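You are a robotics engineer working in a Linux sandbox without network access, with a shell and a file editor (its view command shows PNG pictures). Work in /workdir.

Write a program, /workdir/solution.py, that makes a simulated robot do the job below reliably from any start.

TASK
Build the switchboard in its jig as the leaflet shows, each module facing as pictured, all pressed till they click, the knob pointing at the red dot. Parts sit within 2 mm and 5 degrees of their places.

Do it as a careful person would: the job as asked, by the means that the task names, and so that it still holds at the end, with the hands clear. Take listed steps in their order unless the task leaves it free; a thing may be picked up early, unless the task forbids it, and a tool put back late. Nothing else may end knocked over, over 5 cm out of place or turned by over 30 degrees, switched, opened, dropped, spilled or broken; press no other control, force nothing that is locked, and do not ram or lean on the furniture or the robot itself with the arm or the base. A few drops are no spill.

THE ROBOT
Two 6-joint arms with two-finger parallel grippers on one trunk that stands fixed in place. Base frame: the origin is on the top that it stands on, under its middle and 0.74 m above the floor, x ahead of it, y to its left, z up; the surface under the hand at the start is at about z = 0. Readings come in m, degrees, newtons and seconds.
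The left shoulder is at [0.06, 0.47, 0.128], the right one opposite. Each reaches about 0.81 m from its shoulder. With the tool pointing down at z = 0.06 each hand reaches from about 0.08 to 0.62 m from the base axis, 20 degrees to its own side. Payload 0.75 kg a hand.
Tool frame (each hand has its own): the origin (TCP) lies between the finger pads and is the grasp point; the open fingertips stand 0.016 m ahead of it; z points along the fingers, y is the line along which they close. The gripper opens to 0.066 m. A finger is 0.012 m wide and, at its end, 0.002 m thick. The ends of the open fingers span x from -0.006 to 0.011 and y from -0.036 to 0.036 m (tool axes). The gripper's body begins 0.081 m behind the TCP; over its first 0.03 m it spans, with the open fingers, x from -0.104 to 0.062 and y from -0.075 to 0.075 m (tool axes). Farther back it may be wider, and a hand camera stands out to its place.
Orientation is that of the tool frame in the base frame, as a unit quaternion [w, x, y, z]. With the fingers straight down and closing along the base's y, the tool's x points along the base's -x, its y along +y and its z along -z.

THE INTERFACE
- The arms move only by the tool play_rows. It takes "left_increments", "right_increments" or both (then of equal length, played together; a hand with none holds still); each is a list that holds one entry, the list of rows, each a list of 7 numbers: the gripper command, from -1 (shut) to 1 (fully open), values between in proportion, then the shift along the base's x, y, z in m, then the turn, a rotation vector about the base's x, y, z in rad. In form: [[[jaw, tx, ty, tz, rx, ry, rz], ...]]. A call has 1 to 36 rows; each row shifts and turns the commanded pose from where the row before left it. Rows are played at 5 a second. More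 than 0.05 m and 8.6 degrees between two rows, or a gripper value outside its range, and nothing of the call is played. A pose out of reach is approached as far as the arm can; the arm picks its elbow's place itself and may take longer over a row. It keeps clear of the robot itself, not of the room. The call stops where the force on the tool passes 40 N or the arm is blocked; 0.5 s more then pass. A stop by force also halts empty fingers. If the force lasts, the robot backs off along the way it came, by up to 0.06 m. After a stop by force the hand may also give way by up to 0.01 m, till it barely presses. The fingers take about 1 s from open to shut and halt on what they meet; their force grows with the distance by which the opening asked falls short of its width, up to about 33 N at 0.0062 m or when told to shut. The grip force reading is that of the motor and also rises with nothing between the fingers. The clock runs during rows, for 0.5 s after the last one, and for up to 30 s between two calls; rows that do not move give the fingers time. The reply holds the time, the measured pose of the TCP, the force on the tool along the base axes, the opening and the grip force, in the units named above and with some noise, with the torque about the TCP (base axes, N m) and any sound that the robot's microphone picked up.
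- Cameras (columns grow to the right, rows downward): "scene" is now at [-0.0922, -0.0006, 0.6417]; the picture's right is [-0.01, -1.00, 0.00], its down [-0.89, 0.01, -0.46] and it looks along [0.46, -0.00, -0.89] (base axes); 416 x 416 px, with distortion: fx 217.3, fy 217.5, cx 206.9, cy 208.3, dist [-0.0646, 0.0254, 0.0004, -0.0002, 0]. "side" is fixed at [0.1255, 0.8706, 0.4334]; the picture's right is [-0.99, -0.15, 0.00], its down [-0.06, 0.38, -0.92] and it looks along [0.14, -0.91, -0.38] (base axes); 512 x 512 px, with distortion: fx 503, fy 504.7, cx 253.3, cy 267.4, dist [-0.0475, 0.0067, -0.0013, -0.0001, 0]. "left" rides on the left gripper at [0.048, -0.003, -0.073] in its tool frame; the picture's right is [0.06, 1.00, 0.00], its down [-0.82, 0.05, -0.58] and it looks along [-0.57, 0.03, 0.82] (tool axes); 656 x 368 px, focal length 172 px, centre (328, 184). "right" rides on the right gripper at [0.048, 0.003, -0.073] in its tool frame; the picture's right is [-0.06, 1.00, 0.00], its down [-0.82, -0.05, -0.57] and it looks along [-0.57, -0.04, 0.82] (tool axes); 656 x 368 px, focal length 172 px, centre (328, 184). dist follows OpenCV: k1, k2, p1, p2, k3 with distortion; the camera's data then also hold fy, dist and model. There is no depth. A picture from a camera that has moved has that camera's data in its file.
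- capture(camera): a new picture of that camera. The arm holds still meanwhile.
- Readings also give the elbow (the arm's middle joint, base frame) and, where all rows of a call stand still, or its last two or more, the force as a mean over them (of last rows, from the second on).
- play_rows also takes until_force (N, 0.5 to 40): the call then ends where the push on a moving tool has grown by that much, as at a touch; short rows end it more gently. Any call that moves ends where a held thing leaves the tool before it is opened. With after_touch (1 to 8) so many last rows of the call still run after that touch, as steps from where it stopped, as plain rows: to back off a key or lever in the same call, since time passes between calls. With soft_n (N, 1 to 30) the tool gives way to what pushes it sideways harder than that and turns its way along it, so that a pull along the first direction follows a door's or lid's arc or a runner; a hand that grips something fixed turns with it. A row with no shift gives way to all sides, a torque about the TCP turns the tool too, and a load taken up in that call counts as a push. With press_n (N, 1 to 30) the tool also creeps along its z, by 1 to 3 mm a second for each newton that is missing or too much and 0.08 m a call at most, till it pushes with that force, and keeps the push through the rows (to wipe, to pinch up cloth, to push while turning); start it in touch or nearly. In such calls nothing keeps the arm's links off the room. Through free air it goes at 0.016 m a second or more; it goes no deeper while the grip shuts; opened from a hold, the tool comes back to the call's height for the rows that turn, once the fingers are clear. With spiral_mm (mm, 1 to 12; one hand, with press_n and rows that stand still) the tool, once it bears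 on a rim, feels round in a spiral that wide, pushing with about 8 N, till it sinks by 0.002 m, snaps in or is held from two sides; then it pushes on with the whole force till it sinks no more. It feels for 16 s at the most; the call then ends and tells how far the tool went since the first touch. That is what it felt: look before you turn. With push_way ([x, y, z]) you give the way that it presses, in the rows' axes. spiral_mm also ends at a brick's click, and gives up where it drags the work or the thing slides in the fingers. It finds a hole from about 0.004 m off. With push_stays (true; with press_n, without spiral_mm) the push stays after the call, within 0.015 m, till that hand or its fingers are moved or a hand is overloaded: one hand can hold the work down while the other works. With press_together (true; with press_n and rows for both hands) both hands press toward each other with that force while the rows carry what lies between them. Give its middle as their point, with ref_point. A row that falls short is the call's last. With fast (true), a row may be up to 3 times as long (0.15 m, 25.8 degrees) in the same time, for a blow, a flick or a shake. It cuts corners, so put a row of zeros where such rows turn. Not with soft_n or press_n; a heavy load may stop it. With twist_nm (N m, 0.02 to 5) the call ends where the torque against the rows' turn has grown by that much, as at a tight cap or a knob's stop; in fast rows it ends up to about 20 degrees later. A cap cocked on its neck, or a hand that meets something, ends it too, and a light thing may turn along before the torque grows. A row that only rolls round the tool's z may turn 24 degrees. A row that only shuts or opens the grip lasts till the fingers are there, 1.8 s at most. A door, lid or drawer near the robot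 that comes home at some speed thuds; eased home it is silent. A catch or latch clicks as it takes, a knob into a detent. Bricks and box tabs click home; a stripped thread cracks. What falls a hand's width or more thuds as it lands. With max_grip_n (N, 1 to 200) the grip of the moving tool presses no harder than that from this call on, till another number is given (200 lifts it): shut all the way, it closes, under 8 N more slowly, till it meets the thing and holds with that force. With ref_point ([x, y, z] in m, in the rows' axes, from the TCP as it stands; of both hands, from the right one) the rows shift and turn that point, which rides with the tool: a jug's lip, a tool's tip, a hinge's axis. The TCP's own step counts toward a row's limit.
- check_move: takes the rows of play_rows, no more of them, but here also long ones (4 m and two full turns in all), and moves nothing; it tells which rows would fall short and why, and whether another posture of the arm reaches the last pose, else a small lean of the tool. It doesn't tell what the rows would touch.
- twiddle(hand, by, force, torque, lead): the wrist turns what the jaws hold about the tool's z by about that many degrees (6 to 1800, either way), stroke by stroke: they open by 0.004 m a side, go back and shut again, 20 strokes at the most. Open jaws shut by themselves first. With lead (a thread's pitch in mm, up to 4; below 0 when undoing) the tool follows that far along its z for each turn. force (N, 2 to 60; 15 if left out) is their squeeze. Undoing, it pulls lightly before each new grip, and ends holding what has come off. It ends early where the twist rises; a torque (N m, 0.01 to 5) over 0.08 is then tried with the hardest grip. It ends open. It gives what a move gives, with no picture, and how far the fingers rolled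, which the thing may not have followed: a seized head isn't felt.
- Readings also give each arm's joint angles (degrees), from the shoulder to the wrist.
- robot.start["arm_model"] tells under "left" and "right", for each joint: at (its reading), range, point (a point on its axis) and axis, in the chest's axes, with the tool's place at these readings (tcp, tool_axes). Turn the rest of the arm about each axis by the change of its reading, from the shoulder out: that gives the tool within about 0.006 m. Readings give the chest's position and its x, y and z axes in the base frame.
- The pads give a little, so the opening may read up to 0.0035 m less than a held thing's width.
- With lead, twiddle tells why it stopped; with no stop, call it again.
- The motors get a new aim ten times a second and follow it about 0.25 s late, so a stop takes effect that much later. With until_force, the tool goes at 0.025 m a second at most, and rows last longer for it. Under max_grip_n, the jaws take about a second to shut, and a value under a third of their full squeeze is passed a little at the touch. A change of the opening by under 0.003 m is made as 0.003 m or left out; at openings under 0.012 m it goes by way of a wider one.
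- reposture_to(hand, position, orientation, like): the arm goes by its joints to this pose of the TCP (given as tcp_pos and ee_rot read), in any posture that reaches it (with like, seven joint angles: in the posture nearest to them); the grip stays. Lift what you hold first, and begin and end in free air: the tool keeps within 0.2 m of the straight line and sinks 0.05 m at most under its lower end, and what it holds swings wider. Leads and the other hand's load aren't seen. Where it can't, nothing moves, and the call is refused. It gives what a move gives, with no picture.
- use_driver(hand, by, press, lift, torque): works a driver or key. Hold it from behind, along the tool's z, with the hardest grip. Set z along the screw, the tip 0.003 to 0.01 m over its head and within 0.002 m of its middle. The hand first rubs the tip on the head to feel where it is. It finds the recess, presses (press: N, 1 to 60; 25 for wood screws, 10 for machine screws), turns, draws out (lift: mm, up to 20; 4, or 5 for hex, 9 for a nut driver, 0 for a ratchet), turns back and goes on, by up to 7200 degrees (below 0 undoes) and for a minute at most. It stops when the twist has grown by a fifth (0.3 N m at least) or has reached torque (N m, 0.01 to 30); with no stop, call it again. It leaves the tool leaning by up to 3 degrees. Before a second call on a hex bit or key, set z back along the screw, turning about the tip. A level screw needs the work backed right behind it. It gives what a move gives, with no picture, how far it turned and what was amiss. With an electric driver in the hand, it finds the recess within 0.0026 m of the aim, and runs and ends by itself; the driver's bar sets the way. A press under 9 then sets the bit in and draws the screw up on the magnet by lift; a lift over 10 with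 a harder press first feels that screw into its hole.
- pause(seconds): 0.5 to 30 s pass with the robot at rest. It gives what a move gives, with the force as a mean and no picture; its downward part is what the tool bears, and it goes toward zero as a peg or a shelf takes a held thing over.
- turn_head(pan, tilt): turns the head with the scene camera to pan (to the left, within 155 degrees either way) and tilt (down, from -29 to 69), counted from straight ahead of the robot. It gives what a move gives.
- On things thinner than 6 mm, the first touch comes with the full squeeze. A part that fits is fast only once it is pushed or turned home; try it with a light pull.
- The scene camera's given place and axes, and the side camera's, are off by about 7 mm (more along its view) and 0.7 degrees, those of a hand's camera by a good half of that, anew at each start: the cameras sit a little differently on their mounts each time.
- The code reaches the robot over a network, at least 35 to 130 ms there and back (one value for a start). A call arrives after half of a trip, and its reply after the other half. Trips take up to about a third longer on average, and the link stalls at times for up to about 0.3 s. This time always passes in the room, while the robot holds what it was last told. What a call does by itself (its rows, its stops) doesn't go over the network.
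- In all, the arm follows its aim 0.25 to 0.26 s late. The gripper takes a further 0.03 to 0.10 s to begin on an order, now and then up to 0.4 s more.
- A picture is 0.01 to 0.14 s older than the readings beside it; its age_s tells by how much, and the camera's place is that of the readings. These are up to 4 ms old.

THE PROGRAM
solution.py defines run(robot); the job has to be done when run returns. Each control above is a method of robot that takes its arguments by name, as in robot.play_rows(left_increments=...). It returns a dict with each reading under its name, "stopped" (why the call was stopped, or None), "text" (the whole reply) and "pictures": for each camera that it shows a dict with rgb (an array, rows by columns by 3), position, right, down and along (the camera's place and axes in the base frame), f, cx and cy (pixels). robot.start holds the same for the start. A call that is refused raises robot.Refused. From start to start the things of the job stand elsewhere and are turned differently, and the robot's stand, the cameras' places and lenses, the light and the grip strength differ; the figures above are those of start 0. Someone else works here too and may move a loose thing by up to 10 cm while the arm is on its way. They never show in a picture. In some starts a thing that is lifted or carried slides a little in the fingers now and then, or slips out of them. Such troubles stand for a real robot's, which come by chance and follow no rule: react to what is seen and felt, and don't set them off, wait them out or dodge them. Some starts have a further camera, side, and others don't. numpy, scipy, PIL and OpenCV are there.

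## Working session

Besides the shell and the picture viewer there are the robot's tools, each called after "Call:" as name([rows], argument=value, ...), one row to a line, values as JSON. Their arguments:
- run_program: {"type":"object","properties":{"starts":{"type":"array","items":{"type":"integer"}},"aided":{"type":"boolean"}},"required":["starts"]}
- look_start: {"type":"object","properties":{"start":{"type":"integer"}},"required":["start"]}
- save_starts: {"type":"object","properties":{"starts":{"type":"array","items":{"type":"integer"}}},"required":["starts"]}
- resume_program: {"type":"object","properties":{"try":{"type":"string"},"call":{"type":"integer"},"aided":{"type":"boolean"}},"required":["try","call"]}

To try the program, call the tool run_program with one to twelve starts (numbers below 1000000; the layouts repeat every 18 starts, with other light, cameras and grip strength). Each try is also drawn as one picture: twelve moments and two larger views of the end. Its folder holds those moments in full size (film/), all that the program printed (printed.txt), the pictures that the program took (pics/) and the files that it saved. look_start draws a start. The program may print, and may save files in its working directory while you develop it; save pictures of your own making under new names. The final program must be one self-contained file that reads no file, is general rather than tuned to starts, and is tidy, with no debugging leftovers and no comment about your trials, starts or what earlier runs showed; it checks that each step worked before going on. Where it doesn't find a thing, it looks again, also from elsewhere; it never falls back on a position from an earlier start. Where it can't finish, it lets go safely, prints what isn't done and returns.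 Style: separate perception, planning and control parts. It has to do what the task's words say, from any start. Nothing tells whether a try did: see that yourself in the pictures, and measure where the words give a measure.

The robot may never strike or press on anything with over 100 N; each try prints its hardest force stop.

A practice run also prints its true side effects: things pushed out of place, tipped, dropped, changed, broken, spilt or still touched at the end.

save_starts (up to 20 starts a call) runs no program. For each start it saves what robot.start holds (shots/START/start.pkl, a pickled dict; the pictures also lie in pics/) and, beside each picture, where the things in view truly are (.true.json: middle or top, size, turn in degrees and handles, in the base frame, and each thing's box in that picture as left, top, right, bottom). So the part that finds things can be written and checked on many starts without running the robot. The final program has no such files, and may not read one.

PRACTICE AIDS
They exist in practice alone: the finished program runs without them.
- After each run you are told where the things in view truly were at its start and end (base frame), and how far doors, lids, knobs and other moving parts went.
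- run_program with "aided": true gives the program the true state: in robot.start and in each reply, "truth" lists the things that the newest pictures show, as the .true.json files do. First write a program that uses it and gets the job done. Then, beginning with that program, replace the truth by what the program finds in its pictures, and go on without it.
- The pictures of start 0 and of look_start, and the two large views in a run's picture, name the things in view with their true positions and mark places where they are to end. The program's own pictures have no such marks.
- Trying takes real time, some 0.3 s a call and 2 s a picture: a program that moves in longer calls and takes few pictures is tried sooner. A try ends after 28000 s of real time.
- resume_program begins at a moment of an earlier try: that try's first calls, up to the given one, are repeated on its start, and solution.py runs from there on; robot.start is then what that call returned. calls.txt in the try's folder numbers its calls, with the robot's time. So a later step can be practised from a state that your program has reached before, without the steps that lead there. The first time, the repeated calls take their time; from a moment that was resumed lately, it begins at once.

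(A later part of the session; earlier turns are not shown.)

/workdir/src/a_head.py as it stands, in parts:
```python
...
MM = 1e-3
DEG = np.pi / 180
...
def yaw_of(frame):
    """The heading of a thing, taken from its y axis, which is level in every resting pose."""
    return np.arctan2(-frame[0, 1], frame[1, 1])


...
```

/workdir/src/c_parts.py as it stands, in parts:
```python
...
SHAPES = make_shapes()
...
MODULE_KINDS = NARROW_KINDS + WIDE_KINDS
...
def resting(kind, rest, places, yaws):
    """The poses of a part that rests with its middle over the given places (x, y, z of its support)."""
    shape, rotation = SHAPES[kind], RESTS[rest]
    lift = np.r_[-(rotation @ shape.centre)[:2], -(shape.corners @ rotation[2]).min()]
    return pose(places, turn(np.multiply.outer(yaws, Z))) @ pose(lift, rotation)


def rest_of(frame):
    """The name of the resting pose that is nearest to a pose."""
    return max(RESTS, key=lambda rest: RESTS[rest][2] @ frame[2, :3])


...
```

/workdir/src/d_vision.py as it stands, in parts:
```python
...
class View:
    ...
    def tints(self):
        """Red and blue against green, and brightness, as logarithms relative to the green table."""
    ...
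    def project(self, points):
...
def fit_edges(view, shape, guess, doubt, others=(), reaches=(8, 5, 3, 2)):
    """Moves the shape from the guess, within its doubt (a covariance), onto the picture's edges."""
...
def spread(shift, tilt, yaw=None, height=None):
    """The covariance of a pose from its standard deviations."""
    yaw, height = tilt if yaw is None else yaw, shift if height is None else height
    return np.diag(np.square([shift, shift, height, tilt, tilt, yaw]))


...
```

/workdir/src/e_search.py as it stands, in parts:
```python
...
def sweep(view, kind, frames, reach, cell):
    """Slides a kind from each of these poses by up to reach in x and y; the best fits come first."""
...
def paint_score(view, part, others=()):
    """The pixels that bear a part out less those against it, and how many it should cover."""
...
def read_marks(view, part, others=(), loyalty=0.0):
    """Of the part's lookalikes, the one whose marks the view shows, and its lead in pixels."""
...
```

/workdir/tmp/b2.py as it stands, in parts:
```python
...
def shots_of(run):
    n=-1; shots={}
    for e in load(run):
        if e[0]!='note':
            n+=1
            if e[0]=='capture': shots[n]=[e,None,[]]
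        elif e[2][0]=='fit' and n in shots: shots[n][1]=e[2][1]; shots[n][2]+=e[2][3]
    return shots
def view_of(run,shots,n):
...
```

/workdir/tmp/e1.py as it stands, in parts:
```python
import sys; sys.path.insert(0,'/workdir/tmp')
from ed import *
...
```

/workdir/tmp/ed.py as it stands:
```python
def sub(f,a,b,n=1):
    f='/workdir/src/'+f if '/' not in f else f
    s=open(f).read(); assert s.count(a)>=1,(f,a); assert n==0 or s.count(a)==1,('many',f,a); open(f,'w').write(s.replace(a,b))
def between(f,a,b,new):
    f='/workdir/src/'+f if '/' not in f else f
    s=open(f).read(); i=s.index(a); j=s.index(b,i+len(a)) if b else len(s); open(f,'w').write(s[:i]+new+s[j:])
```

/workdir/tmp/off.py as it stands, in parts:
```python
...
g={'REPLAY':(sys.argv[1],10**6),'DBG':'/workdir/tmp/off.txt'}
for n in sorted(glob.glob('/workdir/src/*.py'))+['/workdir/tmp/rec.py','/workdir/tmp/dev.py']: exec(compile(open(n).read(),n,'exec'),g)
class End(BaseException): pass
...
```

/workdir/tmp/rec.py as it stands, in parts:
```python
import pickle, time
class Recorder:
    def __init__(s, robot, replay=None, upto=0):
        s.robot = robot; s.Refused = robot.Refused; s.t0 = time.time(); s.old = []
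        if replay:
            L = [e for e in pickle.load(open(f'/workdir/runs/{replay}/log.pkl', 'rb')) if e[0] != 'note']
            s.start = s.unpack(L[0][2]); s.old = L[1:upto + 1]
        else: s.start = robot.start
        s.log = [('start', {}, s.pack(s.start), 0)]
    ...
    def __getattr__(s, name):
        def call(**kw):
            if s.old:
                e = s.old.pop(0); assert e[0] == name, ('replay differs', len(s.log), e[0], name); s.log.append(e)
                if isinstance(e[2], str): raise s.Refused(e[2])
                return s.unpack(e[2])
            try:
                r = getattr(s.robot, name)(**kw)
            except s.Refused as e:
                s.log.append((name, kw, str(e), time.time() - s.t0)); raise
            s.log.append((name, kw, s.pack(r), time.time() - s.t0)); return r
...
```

```bash
cd /workdir; ls -la runs/021_start1 | head; grep -v "refit\|held " runs/021_start1/dbg.txt | sed -n '30,135p' | cut -c1-170
```

```text
total 2920
drwxr-xr-x  4 agent agent   4096 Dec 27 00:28 .
drwxr-xr-x 31 agent agent   4096 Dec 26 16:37 ..
-rw-r--r--  1 agent agent 481882 Jan  1  1970 calls.txt
-rw-r--r--  1 agent agent 957581 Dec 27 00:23 dbg.txt
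drwxr-xr-x  2 agent agent   4096 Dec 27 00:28 film
-rw-r--r--  1 agent agent 780414 Jan  1  1970 film.png
drwxr-xr-x  2 agent agent 634880 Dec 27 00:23 pics
-rw-r--r--  1 agent agent    235 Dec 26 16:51 printed.txt
-rw-r--r--  1 agent agent 106272 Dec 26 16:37 solution.py
#43 78s examine rocker [ 0.467 -0.015] 0.5
#43 78s    recognise [ 0.465 -0.017] -> pilot 1690 (0.466,-0.039,0.009) left side y106
#43 78s PICK left grid (0.207,0.248,0.000) upright y168 lean 0 w26
#50 91s   jaw 0 -> 25.2
#52 92s SEAT left grid
#55 101s    sight board [ 0.2 -0.2 -0.2 -0.1 -0.1  0. ] part in board [-1.4  0.1 86.8 -0.1 -0.2  0.1]
#57 106s    sight board [-0.  -0.   0.1  0.3  0.1  0.1] part in board [ 3.3  3.  56.1  6.6 -2.8  0. ]
#60 118s    sight board [-0.1  0.2  0.1 -0.2  0.1 -0. ] part in board [ 0.7 -0.6 30.1  0.1  0.3 -0. ]
#62 122s   pushed [-0.9  0.1 -0.5  0.1 -0.3 -0.1] [-1.8  3.3  3.4] clicks 0
#62 122s   let go (0.302,0.023,0.030) upright y-90 [-1.8  3.3  3.4]
#64 124s   jaw 35 -> 35.2
#66 126s    sight board [-0.1 -0.  -0.2 -0.2 -0.1 -0. ] part in board [ 0.1 -0.7 29.4  0.5  0.3 -0.1]
#66 126s SEATED
#66 126s PICK left pilot (0.466,-0.039,0.009) left side y106 lean 32 w45
#73 142s   jaw 0 -> 43.8
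#75 143s PUT left pilot (0.350,0.210,0.000) upright y-120
#82 158s   let go (0.351,0.210,0.001) upright y-120 [-1.2  3.6 11.9]
#84 160s   jaw 58 -> 57.8
#85 162s PICK left pilot (0.351,0.210,0.001) upright y-120 lean 0 w45
#91 170s   jaw 0 -> 43.8
#93 172s SEAT left pilot
#95 174s    sight board [-0.5  0.1  0.2  0.1 -0.2 -0. ] part in board [-81.6  -0.4  83.1   0.1  -0.1  -0.3]
#97 176s    sight board [ 0.5  0.1 -0.2 -0.1 -0.1 -0. ] part in board [-79.8   1.3  61.5  -6.7 -10.7   0.1]
#99 177s    sight board [-0.2 -0.1  0.1  0.  -0.  -0. ] part in board [-81.   -0.5  59.7  -6.8 -10.4  -0. ]
#101 183s    sight board [ 0.3  0.1 -0.3 -0.1  0.7  0.1] part in board [-80.3  -0.1  28.    0.8   0.2   0.2]
#106 188s   pushed [-0.3 -0.5 -0.3 -0.2  0.   0.2] [-3.2  2.6 17. ] clicks 1
#106 188s   let go (0.303,0.103,0.021) upright y-90 [-3.2  2.6 17. ]
#108 190s   jaw 54 -> 53.8
#110 192s    sight board [ 0.1 -0.1  0.2  0.1  0.2 -0. ] part in board [-79.8   0.1  22.2   0.2  -1.2  -0. ]
#110 192s SEATED
#110 192s PICK left rocker (0.173,-0.075,0.011) right side y-167 lean 26 w45
#116 202s   jaw 0 -> 43.8
#118 204s PUT left rocker (0.320,0.210,0.000) upright y60
#124 215s   let go (0.320,0.210,0.002) upright y61 [-3.3  5.8 15.9]
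#126 218s   jaw 58 -> 57.8
#127 220s PICK left rocker (0.320,0.210,0.002) upright y61 lean 0 w45
#133 232s   jaw 0 -> 43.8
#135 234s SEAT left rocker
#137 239s    sight board [0.3 0.3 0.3 0.  0.6 0. ] part in board [-57.6   1.2  85.6   1.5  -0.3   0.8]
#139 241s    sight board [-0.1 -0.3 -0.5  0.1  0.   0.1] part in board [-56.4   2.5  59.1   7.3  10.2  -0.3]
#141 249s    sight board [-0.1 -0.3 -0.2 -0.1  0.  -0.1] part in board [-57.5   0.3  30.2   0.2   1.    0.1]
#148 256s   pushed [-0.6  0.1  0.7 -0.3 -0.1 -0. ] [-6.   8.7 23.3] clicks 2
#148 256s   let go (0.303,0.080,0.022) upright y-90 [-6.   8.7 23.3]
#150 259s   jaw 54 -> 53.8
#152 260s    sight board [-0.2  0.   0.3  0.  -0.  -0. ] part in board [-56.5  -0.1  22.4  -0.   -1.8   0.2]
#152 260s SEATED
#152 260s PICK right rocker (0.373,-0.175,0.010) right side y-36 lean 26 w45
#159 275s   jaw 0 -> 43.8
#161 277s PUT right rocker (0.410,0.000,0.000) upright y-60
#166 286s   let go (0.411,-0.000,0.001) upright y-60 [-6.1 -5.5  4.5]
#168 287s   jaw 58 -> 57.8
#169 289s PICK left rocker (0.411,-0.000,0.001) upright y-60 lean 15 w45
#176 304s   jaw 0 -> 43.8
#178 305s SEAT left rocker
#180 308s    sight board [ 0.5 -0.3  0.3  0.2  0.5 -0.1] part in board [-35.4  -1.6  78.3   0.5  -0.2   0.1]
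#182 310s    sight board [-0.1 -0.3 -0.4  0.1  0.   0.1] part in board [-33.9   2.9  64.4   7.4   9.9   0.4]
#184 313s    sight board [-0.   0.1  0.3 -0.1  0.1  0. ] part in board [-30.8   1.3  60.1   7.1   9.9  -0.5]
#186 322s    sight board [ 0.   0.5  0.1 -0.1 -0.4 -0. ] part in board [-33.9   0.4  27.3  -0.1   0.5   0.2]
#191 327s   pushed [-0.2 -1.  -0.5 -0.5 -0.1 -0. ] [-2.6  3.6 13.2] clicks 3
#191 327s   let go (0.304,0.056,0.022) upright y-90 [-2.6  3.6 13.2]
#193 329s   jaw 54 -> 53.8
#195 331s    sight board [ 0.1 -0.5  0.1  0.1  0.1 -0.1] part in board [-34.2   0.   22.3   0.1  -0.9  -0.4]
#195 331s SEATED
#195 331s PICK right rocker (0.210,-0.329,0.011) right side y-53 lean 3 w45
#202 346s   jaw 0 -> 43.8
#204 348s PUT right rocker (0.402,-0.105,0.010) right side y120
#212 364s   let go (0.403,-0.103,0.008) right side y120 [-1.5 -1.1 10.9]
#214 366s   jaw 58 -> 57.8
#215 367s PICK right rocker (0.403,-0.103,0.008) right side y120 lean 47 w45
#219 377s !!! MISHAP <run_path>.Mishap: the rocker is not where it was ['_persist', '_fit', '_move', 'pick', 'track']
#222 382s examine rocker [ 0.411 -0.114] 2.0
#222 382s    recognise [ 0.412 -0.122] -> rocker 1901 (0.402,-0.101,0.009) right side y120
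#222 382s PICK right rocker (0.402,-0.101,0.009) right side y120 lean 47 w45
#228 393s   jaw 0 -> 43.9
#230 395s PUT right rocker (0.410,-0.120,0.000) upright y-60
#239 412s   let go (0.409,-0.119,-0.008) upright y-60 [-3.4 -2.6  5.9]
#241 414s   jaw 58 -> 57.8
#242 416s PICK right rocker (0.409,-0.119,-0.008) upright y-60 lean 15 w45
#248 427s   jaw 0 -> 43.8
#250 429s SEAT right rocker
#252 432s    sight board [ 0.1 -0.3 -0.8  0.2  0.2  0. ] part in board [-10.4  -0.4  88.4   0.1  -0.7  -0.3]
#254 434s    sight board [ 0.4 -0.2  0.6 -0.1 -0.2 -0. ] part in board [-12.7   0.8  58.4  -7.2  10.    0.1]
#256 440s    sight board [-0.1  0.8 -0.3 -0.2  0.1 -0. ] part in board [-13.    0.7  37.3  -0.1   0.9  -0.2]
#258 445s    sight board [-0.3  0.2  0.   0.2  0.2  0. ] part in board [-13.1  -0.2  61.2  -0.5   0.4   0.2]
#260 447s    sight board [ 0.5  0.2  0.5 -0.1  0.   0.1] part in board [-9.8  4.1 61.2 -7.  10.5 -0.2]
#262 450s    sight board [-0.2 -0.1 -0.5  0.   0.  -0. ] part in board [-9.7  2.7 61.2 -6.7 10.4 -0.1]
#265 460s    sight board [-0.1 -0.4 -0.1 -0.1 -0.1 -0.1] part in board [-12.9   0.5  37.3  -0.5   0.8   0. ]
#267 463s !!! MISHAP <run_path>.Mishap: the board is not seen clearly ['_persist', '_fit', '_move', 'seat', '_enter', 'sight']
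#268 468s SEAT right rocker
#270 469s    sight board [-0.6 -0.6  1.4 -0.4 -1.8 -0.4] part in board [-9.9  6.8 82.7 -2.2 -0.2 -0.1]
#272 471s !!! MISHAP <run_path>.Mishap: the board is not seen clearly ['_persist', '_fit', '_move', 'seat', '_enter', 'sight']
#273 472s SEAT right rocker
#275 474s    sight board [-0.5  0.1  0.2 -0.2 -2.3 -0.2] part in board [-12.    6.5  88.3  -2.8   1.2   0.2]
#277 476s    sight board [-0.8 -1.   3.4  0.1  1.8 -0.1] part in board [-11.1  -0.4  53.1  -5.6   9.2   0.5]
#279 478s    sight board [-0.2 -0.1  0.7 -0.4  0.4 -0.1] part in board [-9.9 -0.5 55.7 -6.5 10.4  0.1]
#281 483s    sight board [ 1.8  0.5 -4.8  0.5  0.2  0.3] part in board [-12.4  -0.3  37.5   0.2   0.4  -0.5]
#283 486s    sight board [0.  0.2 0.2 0.2 0.  0.1] part in board [-12.4  -1.1  65.4   0.2  -0.1  -0.6]
#285 489s    sight board [ 0.5 -0.3  0.1 -0.3  0.   0. ] part in board [-10.2   2.9  60.2  -7.2  10.2   0.1]
#287 498s    sight board [-0.6  0.9 -0.5  0.1  0.2  0. ] part in board [-12.    6.3  39.3   0.7   1.3  -0.3]
#289 504s    sight board [-0.   0.1  0.3  0.1 -0.1  0. ] part in board [-11.5   5.6  65.7   0.1   1.2  -0.6]
#291 509s    sight board [ 0.4  0.4  0.1 -0.1 -0.   0. ] part in board [-12.8   1.5  60.6  -6.8   9.7   0.3]
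#293 510s    sight board [-0.1 -0.4  0.1 -0.1  0.1 -0. ] part in board [-11.3  -0.8  56.6  -7.   10.1  -0.3]
#295 516s    sight board [-0.4  0.1 -0.6  0.1 -0.2 -0.1] part in board [-14.5   4.7  39.4   0.5   1.3  -0.3]
#297 521s    sight board [-0.1  0.1  0.2  0.   0.   0. ] part in board [-14.1   3.8  65.1   0.4   0.9  -0.2]
#299 526s    sight board [ 0.4 -0.2  0.6 -0.2  0.1 -0. ] part in board [-10.8   0.4  59.6  -7.   10.    0.1]
#301 533s    sight board [-0.3  0.  -0.4  0.1  0.   0. ] part in board [-11.5   5.8  38.4   0.6   0.6  -0.2]
```

```bash
cd /workdir && python3 - <<'E'
import sys; sys.path.insert(0,'/workdir/tmp')
from ed import *
sub('/workdir/tmp/rec.py','''            try:
                r = getattr''','''            s.fresh += 1
            if s.fresh > MAX_CALLS or time.time() - s.t0 > MAX_WALL: raise SystemExit('dev limit')
            try:
                r = getattr''')
sub('/workdir/tmp/rec.py','s.old = []\n','s.old = []; s.fresh = 0\n')
sub('/workdir/tmp/rec.py','import pickle, time\n','import pickle, time\nMAX_CALLS, MAX_WALL = 750, 1500\n')
E
grep -v "refit\|held " runs/021_start1/dbg.txt | sed -n '136,190p' | cut -c1-170; sed -n 255,268p runs/021_start1/calls.txt | cut -c1-150; ls runs/021_start1/pics | sed -n '1,3p;100,112p'; ls -la --time-style=full-iso runs/021_start1/pics | sed -n '4p;50p;100p;150p;200p'
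```

```text
#303 538s    sight board [ 0.2  0.1  0.2  0.2 -0.1 -0. ] part in board [-10.5   5.3  66.9  -0.1   0.6  -0.1]
#305 541s    sight board [ 0.1  0.1 -0.  -0.1  0.   0. ] part in board [-12.2   3.   60.2  -6.9  10.    0.1]
#307 549s    sight board [-0.5  0.1 -0.3  0.   0.1  0. ] part in board [-14.1   6.8  39.4   0.7   1.3  -0.2]
#308 555s !!! MISHAP <run_path>.Mishap: the rocker does not enter its seat ['_persist', '_fit', '_move', 'seat', '_enter']
#309 556s SEAT right rocker
#311 558s    sight board [ 0.3  0.5 -0.3 -0.   0.4 -0. ] part in board [-10.    3.2  87.3   0.5  -0.5  -0.2]
#313 560s    sight board [ 0.2  0.   0.2  0.  -0.1 -0. ] part in board [-12.5   0.3  58.6  -7.4  10.    0.1]
#315 569s    sight board [-0.4 -0.2 -0.4  0.  -0.  -0. ] part in board [-13.    1.   38.    0.4   1.2  -0.3]
#317 571s    sight board [ 0.  -0.   0.2  0.1  0.1  0. ] part in board [-12.4  -0.   63.6   0.2   0.5  -0.1]
#319 573s    sight board [ 0.5  0.1  0.3 -0.1  0.   0.1] part in board [-10.    2.1  60.   -7.    9.8  -0. ]
#321 582s    sight board [-0.9 -0.2 -0.5  0.1  0.1 -0.1] part in board [-11.7   7.   39.4   0.4   1.2  -0.1]
#323 587s    sight board [ 0.5  0.3 -0.1  0.1 -0.1  0. ] part in board [-11.6   5.8  66.2  -0.3   0.7  -0.1]
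#325 593s    sight board [ 0.3 -0.1  0.5 -0.   0.  -0. ] part in board [-12.4   2.1  59.9  -7.    9.9   0.2]
#327 597s    sight board [-0.2  0.2  0.1 -0.1  0.1 -0. ] part in board [-10.2  -1.1  57.6  -6.8  10.1  -0. ]
#329 603s    sight board [-0.3 -1.1 -0.5  0.2 -0.2  0. ] part in board [-13.1   0.5  27.9  -0.4   0.4  -0. ]
#340 614s   pushed [-0.6  2.3  0.1  1.4 -0.3 -0.2] [-4.9 -9.3 23.6] clicks 0
#340 614s   let go (0.303,0.037,0.022) upright y-90 [-4.9 -9.3 23.6]
#342 615s   jaw 54 -> 53.6
#344 616s    sight board [-0.1  0.4  0.1 -0.  -0.3 -0.1] part in board [-12.    0.4  23.1   0.2   0.   -0.5]
#344 616s  press
#346 619s    sight board [-0.3 -0.6 -0.5 -0.2  0.2  0.1] part in board [-14.9   1.3  23.7   1.7   6.   -1.6]
#356 630s   pushed [-0.8  1.8  0.8  1.   0.1  0.2] [ 0.3  1.5 21.9] clicks 1
#358 632s    sight board [ 0.2  0.7  0.4 -0.   0.3  0.1] part in board [-15.1   1.2  22.8   2.2   6.8  -1.3]
#358 632s !!! MISHAP <run_path>.Mishap: the rocker is not in its seat ['_persist', '_fit', '_move', 'seat']
#359 633s PICK left rocker (0.304,0.038,0.022) upright y-91 lean 8 w45
#366 647s   jaw 0 -> 43.8
#368 649s PUT left rocker (0.350,0.210,0.000) upright y60
#371 660s   let go (0.354,0.205,0.021) upright y60 [-1.1  5.7 29.2]
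#373 661s   jaw 58 -> 56.8
#374 663s PICK left rocker (0.354,0.205,0.021) upright y60 lean 15 w45
#376 665s !!! MISHAP <run_path>.Mishap: the rocker is not where it was ['_persist', '_fit', '_move', 'pick', 'track']
#378 668s examine rocker [0.354 0.205] 2.0
#378 668s    recognise [0.331 0.2  ] -> None
#380 671s examine rocker [0.331 0.2  ] 0.15
#380 671s    recognise [0.347 0.21 ] -> None
#380 671s    recognise [0.311 0.177] -> None
#382 675s examine rocker [0.347 0.21 ] 0.1
#382 675s    recognise [0.333 0.202] -> None
#382 675s    recognise [0.372 0.193] -> None
#384 678s examine rocker [0.333 0.202] 0.13
#384 678s    recognise [0.367 0.194] -> None
#384 678s    recognise [0.313 0.179] -> None
#387 685s specks [('kn', 0.23, -0.01, 0.16), ('kn', 0.23, 0.06, 0.14), ('kn', 0.25, 0.17, 0.15), ('kn', 0.3, 0.17, 0.15), ('kn', 0.38, -0.12, 0.1), ('kn', 0.33, -0.37, 0.
#389 690s examine rocker [0.464 0.042] 0.23
#389 690s    recognise [0.468 0.043] -> None
#391 692s examine rocker [0.468 0.043] 0.28
#391 692s    recognise [0.463 0.044] -> None
#393 694s examine rocker [0.463 0.044] 0.27
#393 694s    recognise [0.464 0.042] -> None
#395 696s examine rocker [0.464 0.042] 0.26
#395 696s    recognise [0.465 0.043] -> None
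#397 698s examine rocker [0.465 0.043] 0.29
#397 698s    recognise [0.463 0.044] -> None
#399 700s examine rocker [0.463 0.044] 0.28
#399 700s    recognise [0.464 0.042] -> None
255 439.6 s play_rows
256 439.6 s capture
257 444.9 s play_rows
258 444.9 s capture
259 446.6 s play_rows
260 446.7 s capture
261 450.4 s play_rows
262 450.4 s capture
263 454.9 s play_rows
264 460.2 s play_rows
265 460.3 s capture
266 462.9 s play_rows
267 462.9 s capture
268 467.7 s play_rows
000_left.json
000_left.png
000_right.json
10029_left.png
10031_left.json
10031_left.png
10033_left.json
10033_left.png
10035_left.json
10035_left.png
10037_left.json
10037_left.png
10039_left.json
10039_left.png
1003_left.json
1003_left.png
-rw-r--r-- 1 agent agent    196 1970-01-01 00:00:00.000000000 +0000 000_left.json
-rw-r--r-- 1 agent agent    200 1970-01-01 00:00:00.000000000 +0000 054_right.json
-rw-r--r-- 1 agent agent    199 1970-01-01 00:00:00.000000000 +0000 10027_left.json
-rw-r--r-- 1 agent agent    199 1970-01-01 00:00:00.000000000 +0000 10074_left.json
-rw-r--r-- 1 agent agent    199 1970-01-01 00:00:00.000000000 +0000 1011_left.json
```

```bash
cd /workdir && grep -v "refit\|held " runs/021_start3/dbg.txt | sed -n '28,75p' | cut -c1-170
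```

```text
#43 77s examine rocker [ 0.11  -0.306] 0.44
#43 77s    recognise [ 0.114 -0.305] -> pilot 2351 (0.135,-0.302,0.007) left side y-178
#45 80s examine rocker [ 0.203 -0.216] 0.65
#45 80s    recognise [ 0.204 -0.215] -> rocker 2078 (0.217,-0.237,0.009) right side y-56
#45 80s PICK left grid (0.197,0.291,0.000) upright y115 lean 15 w26
#48 89s PICK left grid (0.198,0.290,-0.001) upright y-65 lean 15 w26
#54 101s   jaw 0 -> 25.2
#56 102s PUT left grid (0.200,-0.030,-0.001) upright y-90
#63 112s   let go (0.201,-0.033,-0.001) upright y-90 [ 1.4 -2.8 10.1]
#65 114s   jaw 44 -> 43.9
#66 115s PICK right grid (0.201,-0.033,-0.001) upright y-90 lean 0 w26
#73 129s   jaw 0 -> 25.2
#75 130s SEAT right grid
#77 133s    sight board [ 0.1 -0.2 -0.7 -0.  -0.4  0. ] part in board [ 1.7  0.6 88.4 -0.3 -0.   0.1]
#79 134s    sight board [ 0.3  0.8 -0.1 -0.   0.4  0. ] part in board [-2.4  1.8 55.8  6.8  2.2  0.2]
#82 143s    sight board [ 0.  -0.3  1.4  0.  -0.2 -0. ] part in board [ 0.6 -0.5 29.9 -0.2 -0.1 -0. ]
#84 145s   pushed [ 0.2  0.4 -0.9  0.2  0.  -0.1] [0.  1.2 2.4] clicks 0
#84 145s   let go (0.335,-0.086,0.030) upright y-90 [0.  1.2 2.4]
#86 147s   jaw 35 -> 35.2
#88 148s    sight board [-0.4  0.4 -0.8 -0.3 -0.1  0. ] part in board [ 0.9  0.2 29.9 -0.1  0.1 -0. ]
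#88 148s SEATED
#88 148s PICK right pilot (0.135,-0.302,0.007) left side y-178 lean 4 w32
#90 155s !!! MISHAP <run_path>.Mishap: the pilot is not where it was ['_persist', '_fit', '_move', 'pick', 'track']
#93 159s examine rocker [ 0.119 -0.302] 2.0
#96 163s specks [('kn', 0.21, -0.4, 0.19), ('kn', 0.36, -0.51, 0.11), ('ro', 0.21, -0.43, 0.54)]
#98 166s examine rocker [ 0.212 -0.435] 0.54
#98 166s    recognise [ 0.213 -0.425] -> outlet 2156 (0.213,-0.401,-0.005) far end y-123
#101 170s specks [('kn', 0.36, -0.51, 0.11)]
#103 172s specks [('kn', 0.36, -0.51, 0.11)]
#105 176s examine rocker [ 0.361 -0.263] 2.0
#105 176s    recognise [ 0.353 -0.25 ] -> None
#107 178s examine rocker [ 0.434 -0.312] 2.0
#107 178s    recognise [ 0.429 -0.311] -> outlet 1932 (0.435,-0.312,-0.001) upright y-18
#109 181s examine rocker [ 0.387 -0.532] 2.0
#109 181s    recognise [ 0.388 -0.534] -> regulator 2744 (0.387,-0.532,-0.001) upright y-63
#111 185s examine rocker [ 0.214 -0.416] 2.0
#111 185s    recognise [ 0.212 -0.43 ] -> rocker 1022 (0.211,-0.402,0.009) right side y93
#113 188s examine rocker [ 0.208 -0.223] 2.0
#113 188s    recognise [ 0.206 -0.213] -> rocker 2669 (0.217,-0.237,0.010) right side y-56
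#115 190s examine rocker [ 0.353 -0.25 ] 0.57
#115 190s    recognise [ 0.354 -0.252] -> rocker 953 (0.362,-0.280,0.010) left side y91
#117 193s examine pilot [ 0.32 -0.09] 0.15
#119 195s examine pilot [ 0.47 -0.09] 0.15
#122 202s examine pilot [0.32 0.06] 0.15
#125 209s examine pilot [ 0.32 -0.24] 0.15
#127 212s examine pilot [ 0.17 -0.09] 0.15
#129 215s examine pilot [0.47 0.06] 0.15
#131 219s examine pilot [ 0.47 -0.24] 0.15
```

```bash
cd /workdir && python3 - <<'E'
import cv2,glob,numpy as np
ims=[]
for n in (254,256,265,315,344,346,358,366):
    f=glob.glob(f'runs/021_start1/pics/{n:03d}_*.png')
    if not f: continue
    im=cv2.imread(f[0])[20:260,180:480]; im=cv2.resize((255*(im/255)**.7).astype(np.uint8),None,fx=1.7,fy=1.7,interpolation=cv2.INTER_CUBIC); cv2.putText(im,str(n),(4,16),0,.6,(0,255,255),1); ims.append(im)
ims=ims[:6] if len(ims)<9 else ims
cv2.imwrite('tmp/a.png',np.vstack([np.hstack(ims[i:i+3]) for i in (0,3)]))
E
mkdir -p tmp/keep && cd runs/021_start1/pics && ls | awk -F_ '$1+0>420' | xargs rm -f; du -sh .; grep -n "^#25[0-9] \|^#34[0-9] \|^#35[0-9] " ../dbg.txt | grep "refit\|held" | cut -c1-150
```

```text
36M	.
158:#250 429s    held rocker -> 0.92 slip [-0.7 -0.1 -1.4  0.  -0.7  0.2]
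160:#252 432s    held rocker -> 0.82 slip [ 0.  -0.1  0.2 -0.1  0.4  0. ]
162:#254 434s    held rocker -> 0.81 slip [-0.   0.  -0.1  0.   0.1  0. ]
164:#256 440s    held rocker -> 0.74 slip [ 0.1  0.  -0.   0.   0.1  0.1]
166:#258 445s    held rocker -> 0.87 slip [-0.1 -0.   0.2 -0.  -0.   0. ]
241:#344 616s    refit rocker -> rocker 0.82 [ 0.4  0.5  1.1  0.  -0.2 -0.5]
244:#346 619s    refit rocker -> rocker 0.79 [ 0.9  2.9  0.7  6.  -1.6 -1.1]
247:#358 632s    refit rocker -> rocker 0.83 [-0.1  0.2 -0.9  0.8 -0.5  0.3]Traceback (most recent call last):
  File "<stdin>", line 8, in <module>
    return _nx.concatenate(arrs, 1, dtype=dtype, casting=casting)
           ~~~~~~~~~~~~~~~^^^^^^^^^^^^^^^^^^^^^^^^^^^^^^^^^^^^^^^
ValueError: need at least one array to concatenate
```

View /workdir/tmp/a.png

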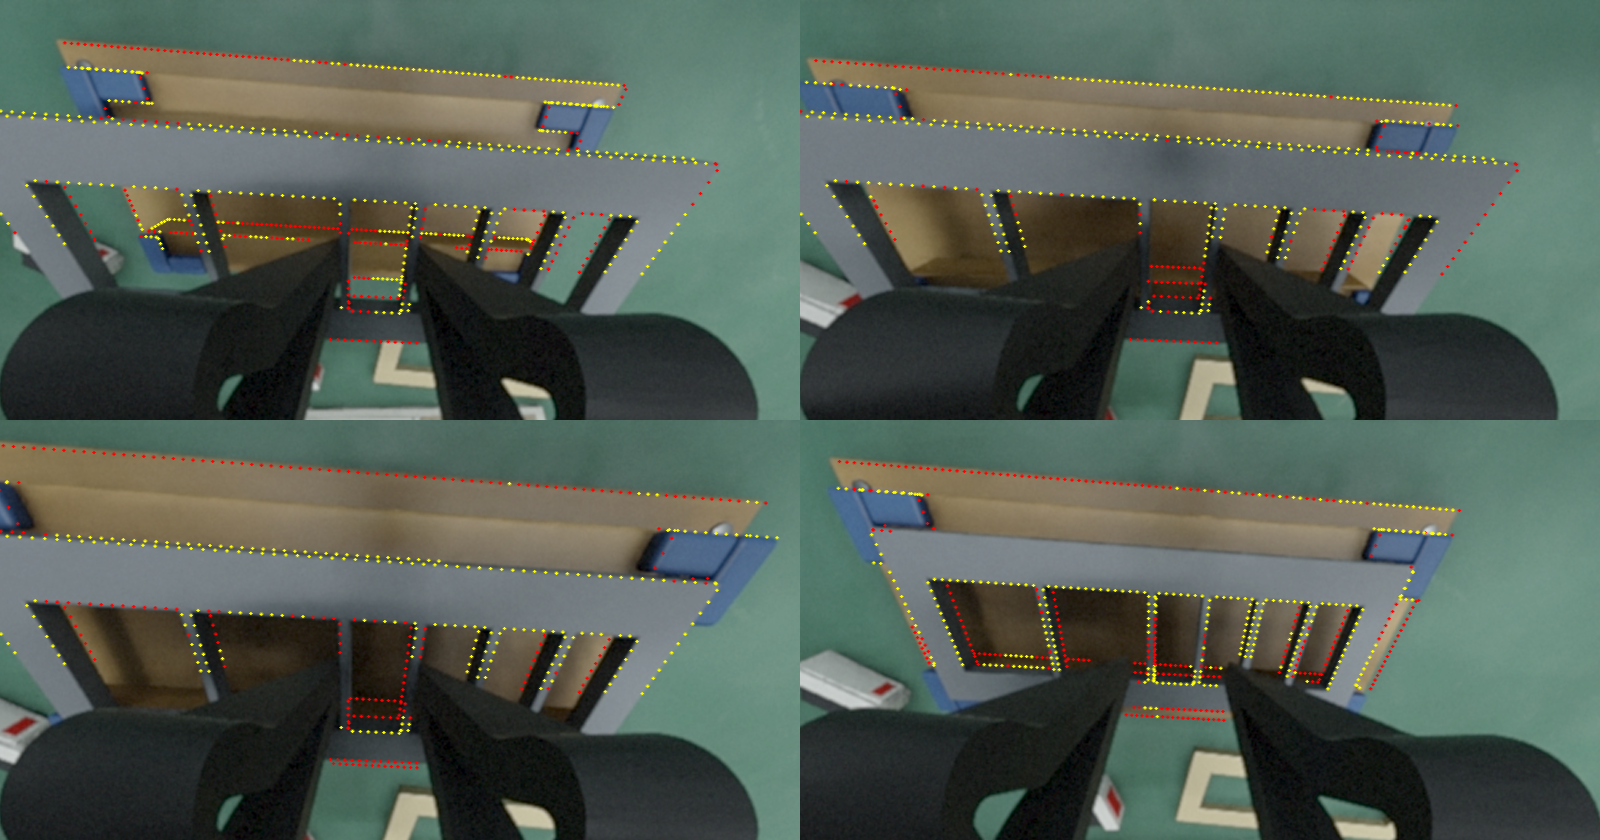

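```bash
cd /workdir && ls runs/021_start1/pics/*.png | xargs -n1 basename | tr '\n' ' ' | cut -c1-1500; echo; grep capture runs/021_start1/calls.txt | awk '{print NR":"$1}' | sed -n '100,175p' | tr '\n' ' '
```

```text
000_left.png 000_right.png 000_scene.png 000_side.png 005_scene.png 008_left.png 010_left.png 012_left.png 015_left.png 018_left.png 020_left.png 024_right.png 027_right.png 029_right.png 032_right.png 034_right.png 037_right.png 039_right.png 042_right.png 044_right.png 046_right.png 049_right.png 051_right.png 054_right.png 058_left.png 060_left.png 065_left.png 069_left.png 072_left.png 076_left.png 083_left.png 087_left.png 089_left.png 094_left.png 108_left.png 110_left.png 115_left.png 117_left.png 119_left.png 121_left.png 124_left.png 133_left.png 136_left.png 138_left.png 142_left.png 155_left.png 157_left.png 161_left.png 164_left.png 166_left.png 168_left.png 180_left.png 184_right.png 186_right.png 190_right.png 202_left.png 204_left.png 209_left.png 211_left.png 213_left.png 215_left.png 218_left.png 227_left.png 231_right.png 233_right.png 237_right.png 251_right.png 253_right.png 257_right.png 259_right.png 261_right.png 265_right.png 280_right.png 282_right.png 287_right.png 289_right.png 291_right.png 293_right.png 295_right.png 297_right.png 300_right.png 303_right.png 305_right.png 308_right.png 310_right.png 314_right.png 316_right.png 318_right.png 320_right.png 322_right.png 324_right.png 326_right.png 329_right.png 331_right.png 333_right.png 335_right.png 337_right.png 339_right.png 342_right.png 344_right.png 346_right.png 348_right.png 352_right.png 354_right.png 357_right.png 359_right.png 361_right.png 363_right.png 365_right.png 367_right.png 369_

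100:313 101:315 102:317 103:319 104:321 105:323 106:325 107:327 108:329 109:344 110:346 111:358 112:362 113:364 114:368 115:376 116:378 117:380 118:382 119:384 120:387 121:389 122:391 123:393 124:395 125:397 126:399 127:401 128:403 129:405 130:407 131:409 132:411 133:413 134:415 135:417 136:419 137:421 138:423 139:425 140:427 141:429 142:431 143:433 144:435 145:437 146:439 147:441 148:443 149:445 150:447 151:449 152:451 153:453 154:455 155:457 156:459 157:461 158:463 159:465 160:467 161:469 162:471 163:473 164:475 165:477 166:479 167:481 168:483 169:485 170:487 171:489 172:491 173:493 174:495 175:497 
```

```bash
cd /workdir && cat > tmp/pv.py <<'E'
# pv.py RUN calls [cols] [x0 x1 y0 y1]: raw pictures from pics/ by call number
import cv2,glob,numpy as np,sys,os
run=sys.argv[1]; want=[int(a) for a in sys.argv[2].split(',')]; cols=int(sys.argv[3]); x0,x1,y0,y1=map(int,sys.argv[4:8]) if len(sys.argv)>4 else (180,480,20,260)
caps=[int(l.split()[0]) for l in open(f'/workdir/runs/{run}/calls.txt') if 'capture' in l]
fs=sorted((f for f in glob.glob(f'/workdir/runs/{run}/pics/*.png') if not os.path.basename(f).startswith('000')),key=lambda f:int(os.path.basename(f).split('_')[0]))
M=dict(zip(caps,fs)); ims=[]; sc=1530/cols/(x1-x0)
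for n in want:
    if n not in M: print('no',n); continue
    im=cv2.imread(M[n]); im=cv2.copyMakeBorder(im,0,400,0,400,0)[y0:y1,x0:x1]; im=cv2.resize((255*(im/255)**.7).astype(np.uint8),None,fx=sc,fy=sc,interpolation=cv2.INTER_CUBIC); cv2.putText(im,str(n),(4,16),0,.6,(0,255,255),1); ims.append(im)
while len(ims)%cols: ims.append(0*ims[0])
cv2.imwrite('/workdir/tmp/a.png',np.vstack([np.hstack(ims[i:i+cols]) for i in range(0,len(ims),cols)]))
E
python3 tmp/pv.py 021_start1 254,256,265,315,344,346 3
```

```text
(no output)
```

View /workdir/tmp/a.png

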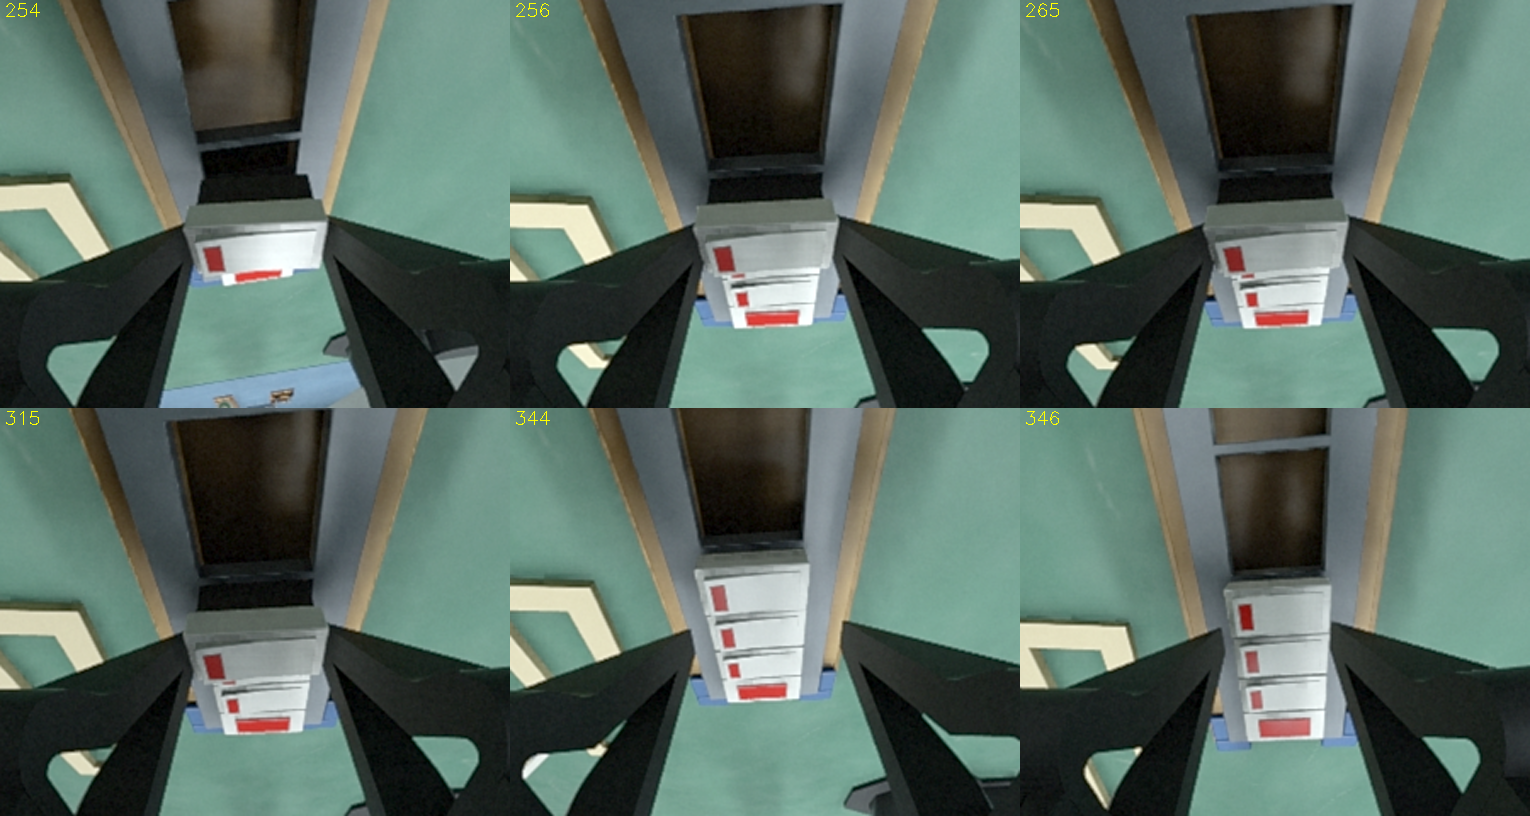

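```bash
cd /workdir && python3 tmp/pv.py 021_start3 90,93,96,98,113,105 3 100 556 0 368
```

```text
(no output)
```

View /workdir/tmp/a.png

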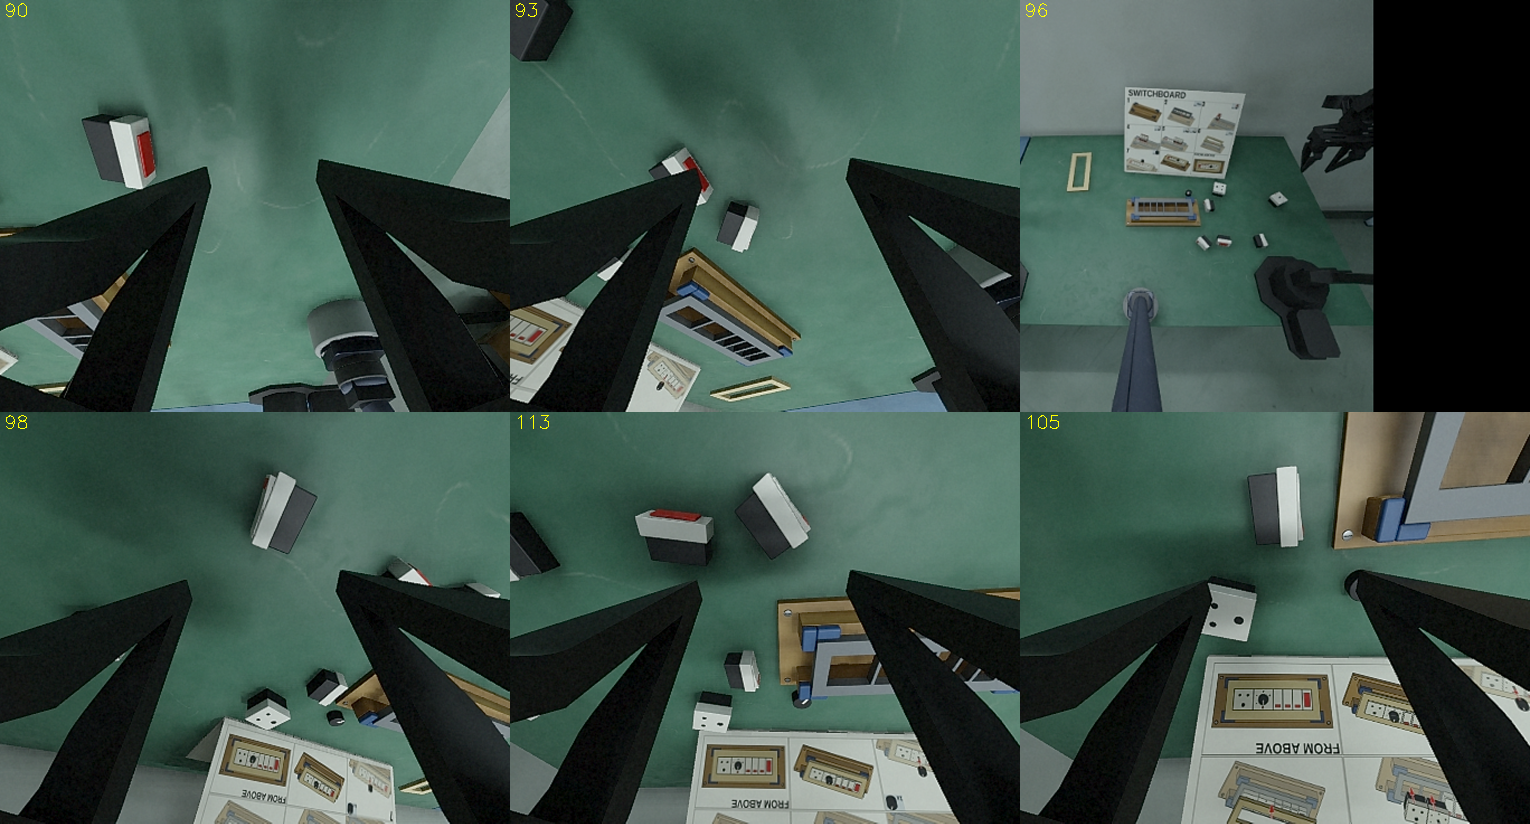

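```bash
cd /workdir && grep -v "refit\|held " runs/021_start3/dbg.txt | sed -n '1,27p' | grep -v " jig 0\|mount" | cut -c1-250; cat > tmp/r1.py <<'E'
from b2 import *
run='021_start3'; S=shots_of(run); jig=[t[1] for s in S.values() for t in s[2] if t[0]=='jig'][-1]
ims=[]
for n,place in ((98,(.213,-.425,0)),(105,(.353,-.25,0)),(115,(.354,-.252,0))):
    v=view_of(run,S,n); place=np.array(place); others=[(SHAPES['jig'],jig)]
    guesses=[]
    for kind in MODULE_KINDS:
        yaws=np.arange(0,360,15)*DEG
        for rest in ('upright','left side'):
            alike = 4 if kind == "outlet" and rest == "upright" else 2 if rest == "upright" else 1
            guesses+=sweep(v,kind,resting(kind,rest,place,yaws[:len(yaws)//alike+1]),.02,2.5*MM)[:2]
    for g in sorted(guesses,key=lambda p:-p.score)[:6]:
        s0=g.score; g0=g
        for reaches in ((6,4,3),(4,3,2)):
            g=read_marks(v,g,others)[0]; fit=fit_edges(v,g.shape,g.frame,spread(4*MM,2*DEG,10*DEG,3*MM),others,reaches); g.frame=fit.frame
        print(n,g0.kind,rest_of(g0.frame),round(np.degrees(yaw_of(g0.frame))),g0.middle*1000,round(s0*1e6),'->',g.kind,rest_of(g.frame),round(fit.agreement,2),paint_score(v,g,others),g.middle*1000)
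    c=v.project(place).astype(int); print('tints',v.tints[c[1]-20:c[1]+21:20,c[0]-20:c[0]+21:10].reshape(-1,3).round(2).tolist())
E
cd tmp && python3 r1.py
```

```text
#4 7s specks [('ro', 0.11, -0.31, 0.44), ('ro', 0.2, -0.22, 0.65), ('ro', 0.21, -0.43, 0.53), ('ro', 0.37, -0.26, 0.62), ('ro', 0.39, -0.55, 0.95), ('ro', 0.44, -0.32, 0.97), ('kn', 0.21, -0.4, 0.19), ('kn', 0.36, -0.51, 0.11), ('kn', 0.42, -0.19, 0.
#4 7s jig (0.335,-0.087,0.000) upright y-90 [('grid', '(0.197,0.291,0.000) upright y115'), ('plate', '(0.545,0.253,0.000) upright y3')]
#33 63s examine knob [ 0.422 -0.195] 0.46
#33 63s    recognise [ 0.426 -0.197] -> knob 483 (0.425,-0.193,0.001) upright y59
#35 65s examine rocker [ 0.365 -0.258] 0.62
#35 65s    recognise [ 0.363 -0.257] -> rocker 2345 (0.361,-0.280,0.009) right side y-89
#37 67s examine rocker [ 0.443 -0.321] 0.97
#37 67s    recognise [ 0.432 -0.311] -> outlet 5126 (0.434,-0.312,-0.001) upright y-18
#39 70s examine rocker [ 0.392 -0.549] 0.95
#39 70s    recognise [ 0.384 -0.533] -> regulator 3471 (0.387,-0.532,-0.001) upright y-63
#41 74s examine rocker [ 0.212 -0.435] 0.53
#41 74s    recognise [ 0.216 -0.425] -> None
98 rocker left side -90 [ 213.   -417.5    11.23] 1176 -> rocker right side 0.92 (2105.4801745248033, 2635) [ 213.04 -417.2     6.84]
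98 rocker left side -75 [ 213.   -417.5    11.23] 1067 -> rocker right side 0.87 (2116.792713987722, 2642) [ 212.76 -417.31    6.08]
98 pilot left side -90 [ 213.   -420.     11.16] 1066 -> rocker right side 0.92 (2105.4801745248033, 2635) [ 213.04 -417.2     6.85]
98 regulator left side -90 [ 210.5  -425.     22.87] 1008 -> outlet far end 0.9 (2158.509267719318, 2744) [ 213.87 -416.33   -4.97]
98 regulator left side -75 [ 213.   -425.     22.87] 949 -> outlet far end 0.91 (2046.5786546970946, 2589) [ 212.44 -415.45   -5.77]
98 pilot left side -75 [ 213.   -417.5    11.16] 942 -> rocker right side 0.82 (2119.6525977816345, 2645) [ 212.83 -417.35    6.22]
tints [[0.09000000357627869, 0.029999999329447746, -0.029999999329447746], [0.11999999731779099, 0.029999999329447746, -0.3799999952316284], [0.46000000834465027, 0.17000000178813934, 1.190000057220459], [0.46000000834465027, 0.17000000178813934, 1.2000000476837158], [0.4699999988079071, 0.17000000178813934, 1.090000033378601], [0.029999999329447746, -0.0, -0.46000000834465027], [0.33000001311302185, 0.05000000074505806, 0.12999999523162842], [0.46000000834465027, 0.17000000178813934, 1.3799999952316284], [0.4699999988079071, 0.18000000715255737, 1.2699999809265137], [0.4399999976158142, 0.2199999988079071, -0.18000000715255737], [0.03999999910593033, 0.03999999910593033, -0.3799999952316284], [0.46000000834465027, 0.17000000178813934, 1.1200000047683716], [0.4699999988079071, 0.17000000178813934, 1.0499999523162842], [0.4000000059604645, 0.20000000298023224, -0.25999999046325684], [0.4099999964237213, 0.2199999988079071, -0.23999999463558197]]
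105 rocker left side 90 [ 363.   -262.5    11.23] 271 -> rocker left side 0.85 (234.49439371813145, 2977) [ 361.52 -262.99   10.94]
105 pilot left side 90 [ 360.5  -265.     11.16] 174 -> rocker left side 0.85 (235.60117779910772, 2979) [ 361.51 -262.99   10.97]
105 outlet left side 90 [ 358.   -267.5    22.53] 154 -> outlet left side 0.58 (284.8466991279095, 3505) [ 358.48 -262.57   12.99]
105 regulator left side 90 [ 358.   -260.     22.87] 122 -> outlet near end 0.5 (298.164208391422, 3649) [ 358.03 -263.04   13.94]
105 rocker left side 105 [ 360.5  -265.     11.23] 111 -> rocker left side 0.86 (236.17526487184844, 2981) [ 361.55 -263.05   10.9 ]
105 rocker upright 90 [ 330.5  -245.     16.88] 80 -> rocker upright 0.43 (1790.8168133561362, 2941) [ 330.54 -240.63   20.2 ]
tints [[0.2199999988079071, 0.11999999731779099, 0.18000000715255737], [0.5299999713897705, 0.20000000298023224, 1.3899999856948853], [0.5400000214576721, 0.20000000298023224, 1.4700000286102295], [0.2800000011920929, 0.12999999523162842, 0.6200000047683716], [0.25, 0.10999999940395355, 0.5699999928474426], [0.47999998927116394, 0.25999999046325684, 0.10999999940395355], [0.5299999713897705, 0.20000000298023224, 1.440000057220459], [0.5400000214576721, 0.20000000298023224, 1.4800000190734863], [0.30000001192092896, 0.12999999523162842, 0.5400000214576721], [0.28999999165534973, 0.12999999523162842, 0.550000011920929], [0.4699999988079071, 0.25, 0.25999999046325684], [0.5400000214576721, 0.20000000298023224, 1.5199999809265137], [0.5400000214576721, 0.20000000298023224, 1.4500000476837158], [0.25999999046325684, 0.11999999731779099, 0.38999998569488525], [0.25, 0.10999999940395355, 0.4099999964237213]]
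115 rocker left side 90 [ 361.5  -262.     11.23] 722 -> rocker left side 0.78 (927.2629580632193, 2604) [ 361.61 -263.72    9.59]
115 pilot left side 90 [ 361.5  -264.5    11.16] 603 -> rocker left side 0.88 (944.987432622564, 2644) [ 361.6  -263.58   10.33]
115 regulator left side 90 [ 356.5  -257.     22.87] 533 -> outlet right side 0.48 (923.134700986436, 3651) [ 355.   -262.82   20.15]
115 rocker left side 75 [ 364.   -262.     11.23] 438 -> rocker left side 0.71 (954.5375035558835, 2646) [ 361.55 -263.28   10.41]
115 outlet left side 90 [ 356.5  -262.     22.53] 424 -> outlet right side 0.49 (945.0445181306516, 3646) [ 355.34 -262.72   19.63]
115 pilot left side 105 [ 361.5  -264.5    11.16] 376 -> rocker left side 0.4 (886.3129121034938, 2788) [ 360.35 -262.88   13.49]
tints [[0.17000000178813934, 0.10000000149011612, -0.07999999821186066], [0.5299999713897705, 0.20999999344348907, 1.1799999475479126], [0.5199999809265137, 0.1899999976158142, 1.159999966621399], [0.25999999046325684, 0.10999999940395355, 0.550000011920929], [0.25, 0.10000000149011612, 0.550000011920929], [0.47999998927116394, 0.25999999046325684, 0.0], [0.5400000214576721, 0.20000000298023224, 1.409999966621399], [0.550000011920929, 0.20000000298023224, 1.4600000381469727], [0.27000001072883606, 0.11999999731779099, 0.49000000953674316], [0.27000001072883606, 0.10999999940395355, 0.5299999713897705], [0.4699999988079071, 0.23999999463558197, -0.2800000011920929], [0.5199999809265137, 0.1899999976158142, 1.3799999952316284], [0.5299999713897705, 0.1899999976158142, 1.2599999904632568], [0.14000000059604645, 0.07000000029802322, -0.25], [0.1599999964237213, 0.07999999821186066, 0.10000000149011612]]
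```

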